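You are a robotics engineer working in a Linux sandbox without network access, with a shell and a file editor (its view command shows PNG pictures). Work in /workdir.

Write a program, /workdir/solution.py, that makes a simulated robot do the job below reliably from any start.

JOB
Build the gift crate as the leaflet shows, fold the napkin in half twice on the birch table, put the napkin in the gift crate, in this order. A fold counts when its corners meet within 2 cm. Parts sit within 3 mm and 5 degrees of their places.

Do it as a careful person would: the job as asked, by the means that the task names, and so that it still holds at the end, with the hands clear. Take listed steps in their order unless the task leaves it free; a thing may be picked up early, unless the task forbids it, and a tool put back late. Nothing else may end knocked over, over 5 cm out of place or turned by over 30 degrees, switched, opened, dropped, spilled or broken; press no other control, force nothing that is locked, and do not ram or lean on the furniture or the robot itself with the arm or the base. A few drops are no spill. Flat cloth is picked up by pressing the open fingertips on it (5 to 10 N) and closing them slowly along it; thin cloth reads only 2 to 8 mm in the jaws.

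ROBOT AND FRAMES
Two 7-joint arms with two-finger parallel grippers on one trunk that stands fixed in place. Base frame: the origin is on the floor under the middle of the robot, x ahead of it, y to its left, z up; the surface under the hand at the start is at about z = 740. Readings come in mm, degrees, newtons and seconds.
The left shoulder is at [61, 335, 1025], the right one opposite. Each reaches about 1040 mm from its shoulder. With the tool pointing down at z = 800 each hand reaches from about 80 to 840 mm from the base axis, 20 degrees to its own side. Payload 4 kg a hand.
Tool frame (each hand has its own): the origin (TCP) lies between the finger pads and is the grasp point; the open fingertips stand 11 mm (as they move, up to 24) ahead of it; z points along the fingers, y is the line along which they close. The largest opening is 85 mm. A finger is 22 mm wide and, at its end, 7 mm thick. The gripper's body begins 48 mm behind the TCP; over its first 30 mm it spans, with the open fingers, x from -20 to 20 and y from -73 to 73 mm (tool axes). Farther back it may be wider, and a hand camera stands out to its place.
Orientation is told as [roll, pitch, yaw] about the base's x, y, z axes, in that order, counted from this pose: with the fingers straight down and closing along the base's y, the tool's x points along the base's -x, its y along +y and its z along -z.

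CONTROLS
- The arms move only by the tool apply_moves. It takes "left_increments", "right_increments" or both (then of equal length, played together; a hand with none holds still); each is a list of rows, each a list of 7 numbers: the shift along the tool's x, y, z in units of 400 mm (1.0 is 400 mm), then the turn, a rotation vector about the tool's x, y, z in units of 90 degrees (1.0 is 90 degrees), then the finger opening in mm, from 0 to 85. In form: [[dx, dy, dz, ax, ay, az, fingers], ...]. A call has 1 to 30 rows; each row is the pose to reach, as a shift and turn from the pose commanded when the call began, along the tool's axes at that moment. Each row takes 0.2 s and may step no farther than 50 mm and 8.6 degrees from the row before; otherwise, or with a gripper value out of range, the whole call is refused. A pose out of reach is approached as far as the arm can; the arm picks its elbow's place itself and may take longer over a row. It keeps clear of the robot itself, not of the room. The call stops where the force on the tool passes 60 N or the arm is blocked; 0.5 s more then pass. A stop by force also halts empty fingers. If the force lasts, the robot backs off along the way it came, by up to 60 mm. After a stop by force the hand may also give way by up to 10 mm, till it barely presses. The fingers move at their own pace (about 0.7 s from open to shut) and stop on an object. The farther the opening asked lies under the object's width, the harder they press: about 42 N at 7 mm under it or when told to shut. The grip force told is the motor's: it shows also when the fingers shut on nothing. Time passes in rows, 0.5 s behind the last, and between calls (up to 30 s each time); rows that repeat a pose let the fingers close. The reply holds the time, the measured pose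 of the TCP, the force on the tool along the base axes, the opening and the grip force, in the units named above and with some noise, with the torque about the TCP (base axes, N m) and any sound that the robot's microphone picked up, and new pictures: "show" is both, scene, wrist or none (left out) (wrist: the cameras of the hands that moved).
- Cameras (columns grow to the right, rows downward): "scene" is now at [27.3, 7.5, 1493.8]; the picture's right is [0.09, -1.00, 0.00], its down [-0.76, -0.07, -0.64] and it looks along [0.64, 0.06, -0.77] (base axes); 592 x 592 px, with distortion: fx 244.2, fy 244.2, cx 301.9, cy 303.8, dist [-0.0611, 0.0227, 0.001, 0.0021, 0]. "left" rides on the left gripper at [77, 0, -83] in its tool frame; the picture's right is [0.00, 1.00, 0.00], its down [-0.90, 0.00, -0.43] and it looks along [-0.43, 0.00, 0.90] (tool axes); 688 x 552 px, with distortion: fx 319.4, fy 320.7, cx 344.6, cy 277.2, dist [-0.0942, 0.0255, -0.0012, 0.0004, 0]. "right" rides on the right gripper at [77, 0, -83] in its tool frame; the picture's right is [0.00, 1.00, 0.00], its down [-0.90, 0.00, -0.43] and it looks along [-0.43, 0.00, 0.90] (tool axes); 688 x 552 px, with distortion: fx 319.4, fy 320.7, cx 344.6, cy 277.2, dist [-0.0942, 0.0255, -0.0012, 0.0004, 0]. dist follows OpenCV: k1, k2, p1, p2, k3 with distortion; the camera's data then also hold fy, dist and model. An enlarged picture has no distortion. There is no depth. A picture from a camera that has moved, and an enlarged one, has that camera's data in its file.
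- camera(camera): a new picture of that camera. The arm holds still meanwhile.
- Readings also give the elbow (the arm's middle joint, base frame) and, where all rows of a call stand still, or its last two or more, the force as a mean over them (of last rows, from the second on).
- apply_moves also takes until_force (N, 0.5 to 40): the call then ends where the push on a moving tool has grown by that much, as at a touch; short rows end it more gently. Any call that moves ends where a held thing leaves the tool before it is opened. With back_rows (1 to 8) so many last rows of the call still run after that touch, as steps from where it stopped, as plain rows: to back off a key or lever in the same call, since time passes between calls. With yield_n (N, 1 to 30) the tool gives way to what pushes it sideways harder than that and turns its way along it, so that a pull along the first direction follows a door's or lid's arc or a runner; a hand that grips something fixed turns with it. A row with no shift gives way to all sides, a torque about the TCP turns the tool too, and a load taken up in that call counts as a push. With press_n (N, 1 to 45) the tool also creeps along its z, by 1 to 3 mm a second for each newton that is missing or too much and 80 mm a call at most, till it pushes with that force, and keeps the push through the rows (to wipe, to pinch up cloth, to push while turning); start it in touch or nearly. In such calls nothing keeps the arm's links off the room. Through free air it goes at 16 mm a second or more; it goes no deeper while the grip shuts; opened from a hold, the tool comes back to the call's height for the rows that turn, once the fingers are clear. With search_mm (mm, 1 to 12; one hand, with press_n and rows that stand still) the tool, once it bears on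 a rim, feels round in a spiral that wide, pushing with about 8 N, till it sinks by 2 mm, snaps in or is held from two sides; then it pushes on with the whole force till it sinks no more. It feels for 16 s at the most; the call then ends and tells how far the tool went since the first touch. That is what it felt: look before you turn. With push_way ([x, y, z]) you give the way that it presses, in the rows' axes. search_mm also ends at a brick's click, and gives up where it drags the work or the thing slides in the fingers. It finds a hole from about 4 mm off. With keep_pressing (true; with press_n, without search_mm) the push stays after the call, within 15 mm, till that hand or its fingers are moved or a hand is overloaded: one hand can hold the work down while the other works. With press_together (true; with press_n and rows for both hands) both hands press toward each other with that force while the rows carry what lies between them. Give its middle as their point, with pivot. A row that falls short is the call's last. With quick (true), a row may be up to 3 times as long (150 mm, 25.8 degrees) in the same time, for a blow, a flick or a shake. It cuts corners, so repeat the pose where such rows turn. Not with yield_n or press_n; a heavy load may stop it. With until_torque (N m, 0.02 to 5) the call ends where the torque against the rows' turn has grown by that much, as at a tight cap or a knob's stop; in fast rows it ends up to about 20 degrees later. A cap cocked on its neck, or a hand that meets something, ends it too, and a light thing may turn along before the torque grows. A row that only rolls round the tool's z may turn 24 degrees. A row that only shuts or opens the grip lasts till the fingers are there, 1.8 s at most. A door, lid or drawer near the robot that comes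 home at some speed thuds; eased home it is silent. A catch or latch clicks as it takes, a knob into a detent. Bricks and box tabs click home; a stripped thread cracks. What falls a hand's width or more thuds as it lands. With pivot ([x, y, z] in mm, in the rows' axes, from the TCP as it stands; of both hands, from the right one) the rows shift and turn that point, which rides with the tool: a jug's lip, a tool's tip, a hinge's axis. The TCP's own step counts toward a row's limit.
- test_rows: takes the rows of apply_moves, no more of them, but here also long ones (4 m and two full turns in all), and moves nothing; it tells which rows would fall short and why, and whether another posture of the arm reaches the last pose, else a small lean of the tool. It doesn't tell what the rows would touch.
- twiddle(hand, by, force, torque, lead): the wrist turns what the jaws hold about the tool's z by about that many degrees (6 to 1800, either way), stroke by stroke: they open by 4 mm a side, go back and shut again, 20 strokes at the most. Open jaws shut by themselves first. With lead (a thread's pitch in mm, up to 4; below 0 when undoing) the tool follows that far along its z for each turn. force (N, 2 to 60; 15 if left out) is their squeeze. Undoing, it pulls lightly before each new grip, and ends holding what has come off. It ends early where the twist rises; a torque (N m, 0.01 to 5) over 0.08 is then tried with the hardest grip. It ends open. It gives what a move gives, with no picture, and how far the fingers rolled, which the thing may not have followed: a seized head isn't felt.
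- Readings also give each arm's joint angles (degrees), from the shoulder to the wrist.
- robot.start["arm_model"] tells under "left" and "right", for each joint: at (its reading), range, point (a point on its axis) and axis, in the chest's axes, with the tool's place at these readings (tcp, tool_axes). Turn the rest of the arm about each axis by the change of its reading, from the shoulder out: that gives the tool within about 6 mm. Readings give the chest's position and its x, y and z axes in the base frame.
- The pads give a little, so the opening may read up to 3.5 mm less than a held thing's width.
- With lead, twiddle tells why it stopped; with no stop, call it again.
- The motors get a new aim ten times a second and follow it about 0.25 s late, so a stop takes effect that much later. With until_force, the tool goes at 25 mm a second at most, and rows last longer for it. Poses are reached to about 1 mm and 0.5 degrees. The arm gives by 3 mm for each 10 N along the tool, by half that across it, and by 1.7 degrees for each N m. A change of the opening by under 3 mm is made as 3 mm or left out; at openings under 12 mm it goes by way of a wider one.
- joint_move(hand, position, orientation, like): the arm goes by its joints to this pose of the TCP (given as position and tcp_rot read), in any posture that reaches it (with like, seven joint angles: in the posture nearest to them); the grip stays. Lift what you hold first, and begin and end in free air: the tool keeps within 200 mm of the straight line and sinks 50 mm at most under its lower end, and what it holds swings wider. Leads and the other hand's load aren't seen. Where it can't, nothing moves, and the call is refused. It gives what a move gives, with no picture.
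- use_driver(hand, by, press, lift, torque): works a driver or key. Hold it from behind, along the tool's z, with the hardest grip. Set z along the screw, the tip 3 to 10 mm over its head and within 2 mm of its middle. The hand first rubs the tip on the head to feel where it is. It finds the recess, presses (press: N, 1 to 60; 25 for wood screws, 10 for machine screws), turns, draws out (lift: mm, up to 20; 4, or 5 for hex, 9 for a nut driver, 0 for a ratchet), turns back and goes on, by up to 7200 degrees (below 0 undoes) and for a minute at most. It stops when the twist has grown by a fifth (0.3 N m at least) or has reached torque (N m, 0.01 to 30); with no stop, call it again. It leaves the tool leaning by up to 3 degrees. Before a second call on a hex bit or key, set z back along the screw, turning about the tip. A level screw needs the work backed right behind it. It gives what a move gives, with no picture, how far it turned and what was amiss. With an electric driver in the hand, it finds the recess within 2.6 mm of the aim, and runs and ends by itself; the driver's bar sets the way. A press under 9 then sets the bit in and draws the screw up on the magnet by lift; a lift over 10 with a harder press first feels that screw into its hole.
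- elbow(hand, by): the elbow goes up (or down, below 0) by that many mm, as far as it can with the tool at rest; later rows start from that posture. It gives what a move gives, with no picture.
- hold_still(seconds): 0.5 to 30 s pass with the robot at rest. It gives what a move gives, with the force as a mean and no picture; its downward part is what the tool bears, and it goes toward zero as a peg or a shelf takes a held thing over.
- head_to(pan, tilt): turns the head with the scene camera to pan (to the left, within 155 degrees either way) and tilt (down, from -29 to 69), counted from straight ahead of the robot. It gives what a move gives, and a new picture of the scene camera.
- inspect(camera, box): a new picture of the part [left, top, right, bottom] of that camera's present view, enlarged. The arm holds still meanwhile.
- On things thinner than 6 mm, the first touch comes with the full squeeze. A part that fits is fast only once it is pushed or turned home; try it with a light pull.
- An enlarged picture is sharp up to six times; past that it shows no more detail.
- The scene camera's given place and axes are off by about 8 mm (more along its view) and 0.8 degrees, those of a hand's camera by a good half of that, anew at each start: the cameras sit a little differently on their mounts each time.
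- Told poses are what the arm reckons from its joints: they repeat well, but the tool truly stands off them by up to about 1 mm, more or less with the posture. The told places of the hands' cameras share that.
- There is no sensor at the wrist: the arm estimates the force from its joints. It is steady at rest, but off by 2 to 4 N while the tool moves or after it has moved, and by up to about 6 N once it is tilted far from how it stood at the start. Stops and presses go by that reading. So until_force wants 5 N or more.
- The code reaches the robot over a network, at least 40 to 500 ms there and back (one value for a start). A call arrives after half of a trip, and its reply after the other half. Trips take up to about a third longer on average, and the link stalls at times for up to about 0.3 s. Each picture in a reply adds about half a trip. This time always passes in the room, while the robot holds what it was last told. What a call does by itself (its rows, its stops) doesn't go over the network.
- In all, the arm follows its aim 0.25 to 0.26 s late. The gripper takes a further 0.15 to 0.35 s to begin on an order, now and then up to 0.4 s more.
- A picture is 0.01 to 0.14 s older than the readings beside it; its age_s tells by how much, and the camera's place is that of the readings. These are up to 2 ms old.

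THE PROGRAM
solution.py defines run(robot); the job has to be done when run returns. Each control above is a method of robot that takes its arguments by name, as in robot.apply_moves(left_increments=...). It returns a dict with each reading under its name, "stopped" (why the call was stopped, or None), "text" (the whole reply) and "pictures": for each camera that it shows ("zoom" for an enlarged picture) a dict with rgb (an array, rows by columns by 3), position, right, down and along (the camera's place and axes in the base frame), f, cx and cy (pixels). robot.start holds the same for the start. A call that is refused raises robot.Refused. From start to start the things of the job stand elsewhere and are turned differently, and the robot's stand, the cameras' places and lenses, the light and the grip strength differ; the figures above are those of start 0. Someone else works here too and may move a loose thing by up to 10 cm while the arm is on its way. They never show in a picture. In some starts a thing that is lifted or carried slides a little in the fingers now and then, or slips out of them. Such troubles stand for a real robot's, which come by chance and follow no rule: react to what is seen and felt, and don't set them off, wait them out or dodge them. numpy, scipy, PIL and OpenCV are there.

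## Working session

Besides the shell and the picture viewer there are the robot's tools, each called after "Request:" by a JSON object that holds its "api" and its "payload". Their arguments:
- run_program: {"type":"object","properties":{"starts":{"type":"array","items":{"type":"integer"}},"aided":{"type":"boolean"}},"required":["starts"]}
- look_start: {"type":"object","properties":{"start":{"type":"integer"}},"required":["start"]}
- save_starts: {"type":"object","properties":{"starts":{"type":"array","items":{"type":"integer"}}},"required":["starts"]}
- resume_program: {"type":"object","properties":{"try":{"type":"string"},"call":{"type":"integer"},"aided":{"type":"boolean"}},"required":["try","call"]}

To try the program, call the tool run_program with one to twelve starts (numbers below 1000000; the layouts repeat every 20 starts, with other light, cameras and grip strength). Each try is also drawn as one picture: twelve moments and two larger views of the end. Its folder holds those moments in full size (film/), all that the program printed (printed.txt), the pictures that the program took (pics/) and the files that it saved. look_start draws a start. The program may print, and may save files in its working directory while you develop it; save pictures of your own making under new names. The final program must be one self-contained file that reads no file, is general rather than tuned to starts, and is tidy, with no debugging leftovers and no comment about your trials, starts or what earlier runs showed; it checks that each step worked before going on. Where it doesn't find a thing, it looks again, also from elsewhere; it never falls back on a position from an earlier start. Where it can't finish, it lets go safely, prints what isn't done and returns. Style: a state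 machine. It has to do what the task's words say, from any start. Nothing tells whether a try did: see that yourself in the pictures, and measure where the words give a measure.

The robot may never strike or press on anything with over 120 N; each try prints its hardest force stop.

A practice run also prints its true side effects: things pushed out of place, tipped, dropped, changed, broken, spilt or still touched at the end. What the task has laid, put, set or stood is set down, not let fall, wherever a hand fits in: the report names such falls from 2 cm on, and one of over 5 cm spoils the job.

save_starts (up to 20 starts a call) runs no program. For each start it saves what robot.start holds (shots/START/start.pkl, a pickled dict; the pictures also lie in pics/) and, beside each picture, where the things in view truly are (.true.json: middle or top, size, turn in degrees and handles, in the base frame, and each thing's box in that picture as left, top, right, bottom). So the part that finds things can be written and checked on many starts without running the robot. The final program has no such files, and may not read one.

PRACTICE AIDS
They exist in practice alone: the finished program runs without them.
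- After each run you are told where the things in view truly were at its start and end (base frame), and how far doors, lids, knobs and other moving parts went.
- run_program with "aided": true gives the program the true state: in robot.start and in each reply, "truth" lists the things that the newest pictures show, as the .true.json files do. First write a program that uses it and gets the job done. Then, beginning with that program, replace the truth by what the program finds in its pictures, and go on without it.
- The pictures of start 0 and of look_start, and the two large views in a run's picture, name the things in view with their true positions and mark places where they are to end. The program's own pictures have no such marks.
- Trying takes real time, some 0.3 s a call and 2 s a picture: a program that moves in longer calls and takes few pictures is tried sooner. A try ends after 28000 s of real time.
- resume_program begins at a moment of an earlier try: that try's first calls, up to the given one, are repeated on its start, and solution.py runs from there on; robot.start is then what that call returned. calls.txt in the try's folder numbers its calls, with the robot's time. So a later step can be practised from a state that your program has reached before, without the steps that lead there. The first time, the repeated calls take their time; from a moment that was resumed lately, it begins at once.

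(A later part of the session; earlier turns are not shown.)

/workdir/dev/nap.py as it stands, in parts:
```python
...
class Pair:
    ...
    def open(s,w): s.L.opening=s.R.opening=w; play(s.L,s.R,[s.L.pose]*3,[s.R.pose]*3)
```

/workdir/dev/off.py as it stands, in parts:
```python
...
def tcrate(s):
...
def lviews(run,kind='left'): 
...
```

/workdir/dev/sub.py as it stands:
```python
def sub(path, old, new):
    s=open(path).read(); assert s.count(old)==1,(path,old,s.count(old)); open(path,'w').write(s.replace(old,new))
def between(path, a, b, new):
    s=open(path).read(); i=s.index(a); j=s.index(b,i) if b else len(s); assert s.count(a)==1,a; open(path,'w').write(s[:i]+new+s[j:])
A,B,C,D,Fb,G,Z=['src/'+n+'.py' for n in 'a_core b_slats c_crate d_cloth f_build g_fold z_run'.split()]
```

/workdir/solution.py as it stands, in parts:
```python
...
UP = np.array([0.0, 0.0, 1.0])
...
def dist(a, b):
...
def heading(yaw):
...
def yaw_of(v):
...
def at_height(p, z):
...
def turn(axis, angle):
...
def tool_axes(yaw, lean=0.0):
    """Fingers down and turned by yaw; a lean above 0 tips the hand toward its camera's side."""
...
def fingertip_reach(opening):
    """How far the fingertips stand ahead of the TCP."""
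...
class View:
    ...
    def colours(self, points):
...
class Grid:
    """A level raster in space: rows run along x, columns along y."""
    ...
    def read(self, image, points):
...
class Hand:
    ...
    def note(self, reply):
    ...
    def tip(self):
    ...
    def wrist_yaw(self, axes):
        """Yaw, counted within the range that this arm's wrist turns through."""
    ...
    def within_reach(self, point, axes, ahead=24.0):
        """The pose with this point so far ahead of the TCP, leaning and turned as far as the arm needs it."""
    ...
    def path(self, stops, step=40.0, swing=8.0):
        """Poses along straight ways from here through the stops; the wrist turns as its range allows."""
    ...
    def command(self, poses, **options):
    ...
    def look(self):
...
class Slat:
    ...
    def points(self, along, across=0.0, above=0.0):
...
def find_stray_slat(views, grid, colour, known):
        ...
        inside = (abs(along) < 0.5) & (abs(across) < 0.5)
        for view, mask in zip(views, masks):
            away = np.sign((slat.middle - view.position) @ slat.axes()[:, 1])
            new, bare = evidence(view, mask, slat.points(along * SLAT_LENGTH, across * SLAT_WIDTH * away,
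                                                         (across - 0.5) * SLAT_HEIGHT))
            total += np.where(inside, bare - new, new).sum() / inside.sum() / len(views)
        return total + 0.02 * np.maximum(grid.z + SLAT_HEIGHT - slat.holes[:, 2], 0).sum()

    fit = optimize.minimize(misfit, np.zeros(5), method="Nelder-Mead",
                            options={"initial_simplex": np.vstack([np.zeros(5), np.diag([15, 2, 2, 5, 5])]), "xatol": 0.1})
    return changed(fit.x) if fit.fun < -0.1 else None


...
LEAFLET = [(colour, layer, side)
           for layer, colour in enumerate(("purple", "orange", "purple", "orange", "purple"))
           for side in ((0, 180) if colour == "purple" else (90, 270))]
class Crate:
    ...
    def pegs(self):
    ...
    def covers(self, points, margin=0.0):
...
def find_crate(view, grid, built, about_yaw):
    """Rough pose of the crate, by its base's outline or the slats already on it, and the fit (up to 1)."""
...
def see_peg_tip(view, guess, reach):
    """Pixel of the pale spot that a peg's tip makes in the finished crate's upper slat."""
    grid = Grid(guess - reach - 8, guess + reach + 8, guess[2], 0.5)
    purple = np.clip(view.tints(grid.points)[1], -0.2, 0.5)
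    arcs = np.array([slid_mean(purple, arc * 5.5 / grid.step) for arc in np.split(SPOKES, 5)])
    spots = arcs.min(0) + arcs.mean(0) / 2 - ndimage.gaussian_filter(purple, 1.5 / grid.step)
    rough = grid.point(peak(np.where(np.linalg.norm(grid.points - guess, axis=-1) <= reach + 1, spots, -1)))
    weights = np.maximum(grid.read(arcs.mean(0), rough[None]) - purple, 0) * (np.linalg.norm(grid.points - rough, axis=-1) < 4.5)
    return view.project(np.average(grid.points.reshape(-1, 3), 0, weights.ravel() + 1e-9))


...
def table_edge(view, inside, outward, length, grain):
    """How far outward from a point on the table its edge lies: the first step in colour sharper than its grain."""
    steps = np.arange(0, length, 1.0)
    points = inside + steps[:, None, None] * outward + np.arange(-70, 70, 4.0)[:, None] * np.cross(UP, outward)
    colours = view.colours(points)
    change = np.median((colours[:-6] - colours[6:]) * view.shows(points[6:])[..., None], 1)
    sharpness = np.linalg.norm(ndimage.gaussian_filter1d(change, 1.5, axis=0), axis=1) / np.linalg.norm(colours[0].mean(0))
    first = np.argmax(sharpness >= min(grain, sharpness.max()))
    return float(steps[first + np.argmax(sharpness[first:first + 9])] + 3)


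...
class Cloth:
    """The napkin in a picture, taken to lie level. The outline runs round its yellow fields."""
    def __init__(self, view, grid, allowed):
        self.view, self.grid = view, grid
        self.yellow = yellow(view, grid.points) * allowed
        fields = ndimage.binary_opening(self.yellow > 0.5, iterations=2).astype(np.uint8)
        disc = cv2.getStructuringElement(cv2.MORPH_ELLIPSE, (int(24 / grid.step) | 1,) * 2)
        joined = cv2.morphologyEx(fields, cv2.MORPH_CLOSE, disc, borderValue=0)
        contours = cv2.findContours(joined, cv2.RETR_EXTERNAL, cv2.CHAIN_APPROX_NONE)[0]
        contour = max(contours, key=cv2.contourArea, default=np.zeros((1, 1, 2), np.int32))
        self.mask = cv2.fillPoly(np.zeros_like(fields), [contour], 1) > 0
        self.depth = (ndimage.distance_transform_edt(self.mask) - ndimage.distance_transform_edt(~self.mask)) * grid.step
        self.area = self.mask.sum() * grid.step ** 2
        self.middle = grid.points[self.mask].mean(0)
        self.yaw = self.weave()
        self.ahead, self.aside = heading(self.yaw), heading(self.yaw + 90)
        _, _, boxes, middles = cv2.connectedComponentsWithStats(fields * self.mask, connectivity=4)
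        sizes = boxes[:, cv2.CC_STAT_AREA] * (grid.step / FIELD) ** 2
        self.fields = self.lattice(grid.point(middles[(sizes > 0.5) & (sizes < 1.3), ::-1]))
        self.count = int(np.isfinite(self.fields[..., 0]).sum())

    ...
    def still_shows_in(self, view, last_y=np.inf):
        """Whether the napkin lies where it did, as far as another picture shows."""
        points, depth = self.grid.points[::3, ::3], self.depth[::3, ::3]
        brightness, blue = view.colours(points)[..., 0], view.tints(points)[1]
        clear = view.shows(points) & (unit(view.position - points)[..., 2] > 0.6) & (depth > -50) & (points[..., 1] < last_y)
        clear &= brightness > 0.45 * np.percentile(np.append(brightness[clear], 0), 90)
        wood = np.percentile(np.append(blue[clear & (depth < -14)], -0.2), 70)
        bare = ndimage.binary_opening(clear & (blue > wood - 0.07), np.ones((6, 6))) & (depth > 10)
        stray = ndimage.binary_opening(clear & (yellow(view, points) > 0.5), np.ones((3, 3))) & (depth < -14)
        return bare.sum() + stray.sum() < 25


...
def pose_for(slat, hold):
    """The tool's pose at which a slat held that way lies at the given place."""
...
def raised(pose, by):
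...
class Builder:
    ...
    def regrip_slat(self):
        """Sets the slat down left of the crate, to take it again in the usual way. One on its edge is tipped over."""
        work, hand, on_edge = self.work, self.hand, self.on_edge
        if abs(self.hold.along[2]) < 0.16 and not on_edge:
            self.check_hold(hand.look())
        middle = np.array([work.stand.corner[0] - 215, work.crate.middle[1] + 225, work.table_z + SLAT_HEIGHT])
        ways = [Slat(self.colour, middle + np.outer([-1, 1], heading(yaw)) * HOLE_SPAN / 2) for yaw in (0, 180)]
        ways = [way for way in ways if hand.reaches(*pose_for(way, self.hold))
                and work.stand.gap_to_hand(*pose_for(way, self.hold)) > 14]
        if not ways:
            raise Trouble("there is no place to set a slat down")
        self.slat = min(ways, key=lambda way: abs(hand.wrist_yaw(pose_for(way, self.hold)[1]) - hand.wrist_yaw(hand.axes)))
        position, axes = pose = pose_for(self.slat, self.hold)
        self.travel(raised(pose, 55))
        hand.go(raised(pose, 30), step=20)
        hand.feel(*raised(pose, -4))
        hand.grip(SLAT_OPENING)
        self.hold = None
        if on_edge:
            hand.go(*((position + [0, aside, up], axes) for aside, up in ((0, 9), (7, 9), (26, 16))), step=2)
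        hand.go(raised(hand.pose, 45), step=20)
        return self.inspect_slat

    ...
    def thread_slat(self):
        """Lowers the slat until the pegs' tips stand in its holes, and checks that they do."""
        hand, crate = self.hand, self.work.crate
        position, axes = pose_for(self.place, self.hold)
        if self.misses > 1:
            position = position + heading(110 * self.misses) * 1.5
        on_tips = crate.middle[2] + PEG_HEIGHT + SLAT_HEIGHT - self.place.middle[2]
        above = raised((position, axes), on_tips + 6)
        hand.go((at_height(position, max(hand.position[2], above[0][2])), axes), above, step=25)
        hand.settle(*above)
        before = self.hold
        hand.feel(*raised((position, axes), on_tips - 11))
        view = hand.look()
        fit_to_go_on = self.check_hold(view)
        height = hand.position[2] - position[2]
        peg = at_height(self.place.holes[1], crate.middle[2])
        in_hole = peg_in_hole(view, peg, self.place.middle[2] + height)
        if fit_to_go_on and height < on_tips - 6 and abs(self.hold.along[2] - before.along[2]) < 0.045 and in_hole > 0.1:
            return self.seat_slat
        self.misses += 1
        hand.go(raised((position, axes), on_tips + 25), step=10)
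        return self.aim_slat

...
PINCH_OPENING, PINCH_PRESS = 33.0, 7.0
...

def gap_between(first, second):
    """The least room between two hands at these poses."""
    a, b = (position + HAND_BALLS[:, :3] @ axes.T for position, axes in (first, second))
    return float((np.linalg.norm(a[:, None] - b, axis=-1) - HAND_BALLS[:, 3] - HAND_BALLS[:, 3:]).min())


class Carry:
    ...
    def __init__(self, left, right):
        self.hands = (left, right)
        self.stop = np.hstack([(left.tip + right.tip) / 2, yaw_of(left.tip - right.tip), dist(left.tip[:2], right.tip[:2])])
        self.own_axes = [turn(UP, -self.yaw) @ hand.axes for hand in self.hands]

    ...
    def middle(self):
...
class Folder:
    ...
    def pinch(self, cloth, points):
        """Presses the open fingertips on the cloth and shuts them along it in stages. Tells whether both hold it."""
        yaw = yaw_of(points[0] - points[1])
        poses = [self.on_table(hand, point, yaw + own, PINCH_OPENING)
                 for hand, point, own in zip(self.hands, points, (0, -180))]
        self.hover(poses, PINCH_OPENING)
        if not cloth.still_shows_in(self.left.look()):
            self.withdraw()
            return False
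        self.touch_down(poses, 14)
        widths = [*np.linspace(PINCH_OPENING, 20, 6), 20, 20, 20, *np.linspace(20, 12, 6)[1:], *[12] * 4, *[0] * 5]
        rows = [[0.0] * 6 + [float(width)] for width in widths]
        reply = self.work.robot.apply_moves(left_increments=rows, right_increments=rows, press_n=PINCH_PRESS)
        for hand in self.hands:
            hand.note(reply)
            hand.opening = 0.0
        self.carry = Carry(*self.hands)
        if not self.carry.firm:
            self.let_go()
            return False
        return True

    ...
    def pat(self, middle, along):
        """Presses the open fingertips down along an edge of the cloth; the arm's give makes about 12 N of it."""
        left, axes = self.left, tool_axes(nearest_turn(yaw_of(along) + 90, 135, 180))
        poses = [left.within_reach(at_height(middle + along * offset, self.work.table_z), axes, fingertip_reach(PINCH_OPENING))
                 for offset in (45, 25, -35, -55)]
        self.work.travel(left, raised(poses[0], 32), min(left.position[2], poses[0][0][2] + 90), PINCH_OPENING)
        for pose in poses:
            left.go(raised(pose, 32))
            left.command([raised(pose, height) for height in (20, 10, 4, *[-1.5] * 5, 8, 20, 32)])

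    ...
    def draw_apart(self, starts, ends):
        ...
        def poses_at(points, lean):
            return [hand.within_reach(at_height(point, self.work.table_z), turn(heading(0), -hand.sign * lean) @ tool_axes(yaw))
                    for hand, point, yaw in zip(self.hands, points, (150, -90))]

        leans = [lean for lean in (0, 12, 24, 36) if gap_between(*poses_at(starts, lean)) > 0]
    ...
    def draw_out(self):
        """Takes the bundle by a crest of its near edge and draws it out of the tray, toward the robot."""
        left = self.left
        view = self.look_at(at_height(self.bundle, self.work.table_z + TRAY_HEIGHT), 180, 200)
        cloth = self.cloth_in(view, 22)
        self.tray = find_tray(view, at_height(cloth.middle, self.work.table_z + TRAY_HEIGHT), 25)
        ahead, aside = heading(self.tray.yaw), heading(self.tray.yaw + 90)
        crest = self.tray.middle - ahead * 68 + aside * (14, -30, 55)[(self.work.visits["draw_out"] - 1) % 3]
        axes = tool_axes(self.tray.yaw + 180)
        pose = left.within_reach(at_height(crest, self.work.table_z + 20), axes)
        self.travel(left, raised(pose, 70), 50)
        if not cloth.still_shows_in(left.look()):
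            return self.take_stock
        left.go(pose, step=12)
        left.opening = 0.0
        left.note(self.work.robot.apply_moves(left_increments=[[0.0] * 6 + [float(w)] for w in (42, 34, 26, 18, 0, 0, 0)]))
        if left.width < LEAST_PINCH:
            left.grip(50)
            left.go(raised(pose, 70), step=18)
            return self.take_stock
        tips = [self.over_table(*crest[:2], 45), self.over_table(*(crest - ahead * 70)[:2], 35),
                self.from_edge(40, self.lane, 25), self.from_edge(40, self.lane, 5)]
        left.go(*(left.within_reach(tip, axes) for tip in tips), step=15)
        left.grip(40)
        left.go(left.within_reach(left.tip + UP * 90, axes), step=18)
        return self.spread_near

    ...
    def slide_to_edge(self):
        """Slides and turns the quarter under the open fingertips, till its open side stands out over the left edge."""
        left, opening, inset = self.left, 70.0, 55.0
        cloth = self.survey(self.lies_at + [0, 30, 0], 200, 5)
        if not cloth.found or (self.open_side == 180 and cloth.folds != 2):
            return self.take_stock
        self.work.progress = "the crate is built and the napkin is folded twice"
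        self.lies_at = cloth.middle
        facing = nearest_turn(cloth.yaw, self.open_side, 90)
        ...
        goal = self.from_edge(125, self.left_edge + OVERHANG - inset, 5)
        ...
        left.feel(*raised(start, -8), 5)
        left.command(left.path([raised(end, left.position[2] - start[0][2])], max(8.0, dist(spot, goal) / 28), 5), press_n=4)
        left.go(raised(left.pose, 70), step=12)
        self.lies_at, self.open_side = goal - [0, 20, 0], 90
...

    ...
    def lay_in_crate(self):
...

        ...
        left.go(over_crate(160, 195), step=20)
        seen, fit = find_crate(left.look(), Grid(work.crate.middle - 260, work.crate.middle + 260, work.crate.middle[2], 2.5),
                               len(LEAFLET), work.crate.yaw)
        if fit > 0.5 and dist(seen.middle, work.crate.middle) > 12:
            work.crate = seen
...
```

```bash
cd /workdir; python3 - <<'F'
exec(open('dev/sub.py').read())
sub(B,'''    fit = optimize.minimize(misfit, np.zeros(5), method="Nelder-Mead",
                            options={"initial_simplex": np.vstack([np.zeros(5), np.diag([15, 2, 2, 5, 5])]), "xatol": 0.1})
''','''    simplex = np.vstack([np.zeros(5), np.diag([15, 2, 2, 5, 5])])
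    fit = optimize.minimize(misfit, simplex[0], method="Nelder-Mead", options={"initial_simplex": simplex, "xatol": 0.1})
'''.replace('    fit = optimize.minimize(misfit, simplex[0], method="Nelder-Mead", options={"initial_simplex": simplex, "xatol": 0.1})','    fit = optimize.minimize(misfit, simplex[0], method="Nelder-Mead",\n                            options={"initial_simplex": simplex, "xatol": 0.1})'))
sub(C,'''    weights = np.maximum(grid.read(arcs.mean(0), rough[None]) - purple, 0) * (np.linalg.norm(grid.points - rough, axis=-1) < 4.5)
''','''    weights = np.maximum(grid.read(arcs.mean(0), rough[None]) - purple, 0)
    weights *= np.linalg.norm(grid.points - rough, axis=-1) < 4.5
''')
sub(D,'''    sharpness = np.linalg.norm(ndimage.gaussian_filter1d(change, 1.5, axis=0), axis=1) / np.linalg.norm(colours[0].mean(0))
''','''    change = ndimage.gaussian_filter1d(change, 1.5, axis=0)
    sharpness = np.linalg.norm(change, axis=1) / np.linalg.norm(colours[0].mean(0))
''')
sub(D,'''        self.depth = (ndimage.distance_transform_edt(self.mask) - ndimage.distance_transform_edt(~self.mask)) * grid.step
''','''        inside, outside = (ndimage.distance_transform_edt(part, grid.step) for part in (self.mask, ~self.mask))
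        self.depth = inside - outside
''')
sub(D,'''> 0.6) & (depth > -50) & (points[..., 1] < last_y)
''','''> 0.6)
        clear &= (depth > -50) & (points[..., 1] < last_y)
''')
sub(Fb,'''        self.slat = min(ways, key=lambda way: abs(hand.wrist_yaw(pose_for(way, self.hold)[1]) - hand.wrist_yaw(hand.axes)))
''','''        yaw = hand.wrist_yaw(hand.axes)
        self.slat = min(ways, key=lambda way: abs(hand.wrist_yaw(pose_for(way, self.hold)[1]) - yaw))
''')
sub(Fb,'''        if fit_to_go_on and height < on_tips - 6 and abs(self.hold.along[2] - before.along[2]) < 0.045 and in_hole > 0.1:
''','''        tipped = abs(self.hold.along[2] - before.along[2]) >= 0.045
        if fit_to_go_on and height < on_tips - 6 and in_hole > 0.1 and not tipped:
''')
sub(G,'''        self.stop = np.hstack([(left.tip + right.tip) / 2, yaw_of(left.tip - right.tip), dist(left.tip[:2], right.tip[:2])])
''','''        line = left.tip - right.tip
        self.stop = np.hstack([right.tip + line / 2, yaw_of(line), np.linalg.norm(line[:2])])
''')
sub(G,'''        poses = [left.within_reach(at_height(middle + along * offset, self.work.table_z), axes, fingertip_reach(PINCH_OPENING))
                 for offset in (45, 25, -35, -55)]
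''','''        spots = [at_height(middle + along * offset, self.work.table_z) for offset in (45, 25, -35, -55)]
        poses = [left.within_reach(spot, axes, fingertip_reach(PINCH_OPENING)) for spot in spots]
''')
sub(G,'''            return [hand.within_reach(at_height(point, self.work.table_z), turn(heading(0), -hand.sign * lean) @ tool_axes(yaw))
''','''            return [hand.within_reach(at_height(point, self.work.table_z),
                                      turn(heading(0), -hand.sign * lean) @ tool_axes(yaw))
''')
sub(G,'''        left.note(self.work.robot.apply_moves(left_increments=[[0.0] * 6 + [float(w)] for w in (42, 34, 26, 18, 0, 0, 0)]))
''','''        left.note(self.work.robot.apply_moves(left_increments=closing_rows((42, 34, 26, 18, 0, 0, 0))))
''')
sub(G,'''        widths = [*np.linspace(PINCH_OPENING, 20, 6), 20, 20, 20, *np.linspace(20, 12, 6)[1:], *[12] * 4, *[0] * 5]
        rows = [[0.0] * 6 + [float(width)] for width in widths]
''','''        rows = closing_rows([*np.linspace(PINCH_OPENING, 20, 6), 20, 20, *np.linspace(20, 12, 6), *[12] * 4, *[0] * 5])
''')
sub(G,'''def gap_between(''','''def closing_rows(widths):
    """Rows in which a hand keeps its pose, and only its fingers move."""
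    return [[0.0] * 6 + [float(width)] for width in widths]


def gap_between(''')
sub(G,'''        left.command(left.path([raised(end, left.position[2] - start[0][2])], max(8.0, dist(spot, goal) / 28), 5), press_n=4)
''','''        end = raised(end, left.position[2] - start[0][2])
        left.command(left.path([end], max(8.0, dist(spot, goal) / 28), 5), press_n=4)
''')
sub(G,'''        seen, fit = find_crate(left.look(), Grid(work.crate.middle - 260, work.crate.middle + 260, work.crate.middle[2], 2.5),
                               len(LEAFLET), work.crate.yaw)
''','''        grid = Grid(work.crate.middle - 260, work.crate.middle + 260, work.crate.middle[2], 2.5)
        seen, fit = find_crate(left.look(), grid, len(LEAFLET), work.crate.yaw)
''')
F
python3 dev/strip.py; awk 'length>120{print FNR": "$0}' solution.py
python3 - <<'F'
import numpy as np
a=[*np.linspace(33, 20, 6), 20, 20, 20, *np.linspace(20, 12, 6)[1:], *[12] * 4, *[0] * 5]; b=[*np.linspace(33, 20, 6), 20, 20, *np.linspace(20, 12, 6), *[12] * 4, *[0] * 5]
print(np.allclose(a,b))
F
python3 - <<'F'
exec(open('/workdir/dev/off.py').read())
r='140_start365'; v=lviews(r)[-1]; c=tcrate(365)
g=Grid(c.middle-150,c.middle+150,756,1.0); cl=Cloth(v,g,c.covers(g.points,-18)); print(cl.folds,cl.depth.max(),cl.depth.min(),cl.still_shows_in(v),cl.still_shows_in(v,0))
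print(see_peg_tip(v,c.pegs()[0]+UP*46,5), table_edge(v,c.middle,heading(180),245,.15))
F
cp -r src keep/src_142; cp solution.py keep/clean_142.py
```

```text
unused local find_stand fit
attrs never read []
consts once ['INTER_LINEAR', 'BORDER_REPLICATE', 'MORPH_ELLIPSE', 'MORPH_CLOSE', 'RETR_EXTERNAL', 'CHAIN_APPROX_NONE', 'CC_STAT_AREA']
undefined set()
2072 lines; longest [118, 118, 118, 118, 118, 119, 119, 119, 119, 120, 120, 120]
True
Traceback (most recent call last):
  File "<stdin>", line 3, in <module>
  File "src/d_cloth.py", line 168, in still_shows_in
    dbg('still', bare.sum(), stray.sum())
    ^^^
NameError: name 'dbg' is not defined
```

```bash
cd /workdir; python3 - <<'F'
exec(open('/workdir/dev/off.py').read())
def dbg(*a): pass
r='140_start365'; v=lviews(r)[-1]; c=tcrate(365)
g=Grid(c.middle-150,c.middle+150,756,1.0); cl=Cloth(v,g,c.covers(g.points,-18)); print(cl.folds,cl.depth.max(),cl.depth.min(),cl.still_shows_in(v),cl.still_shows_in(v,0))
print(see_peg_tip(v,c.pegs()[0]+UP*46,5), table_edge(v,c.middle,heading(180),245,.15))
F
grep -n "dbg\|mark(\|_seen\|truth\|\.reply\|tc(\|tl(" solution.py; python3 -c "import solution"
```

```text
2 70.21395872616783 -123.0447073221762 True True
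[242.82 353.02] 98.0
```

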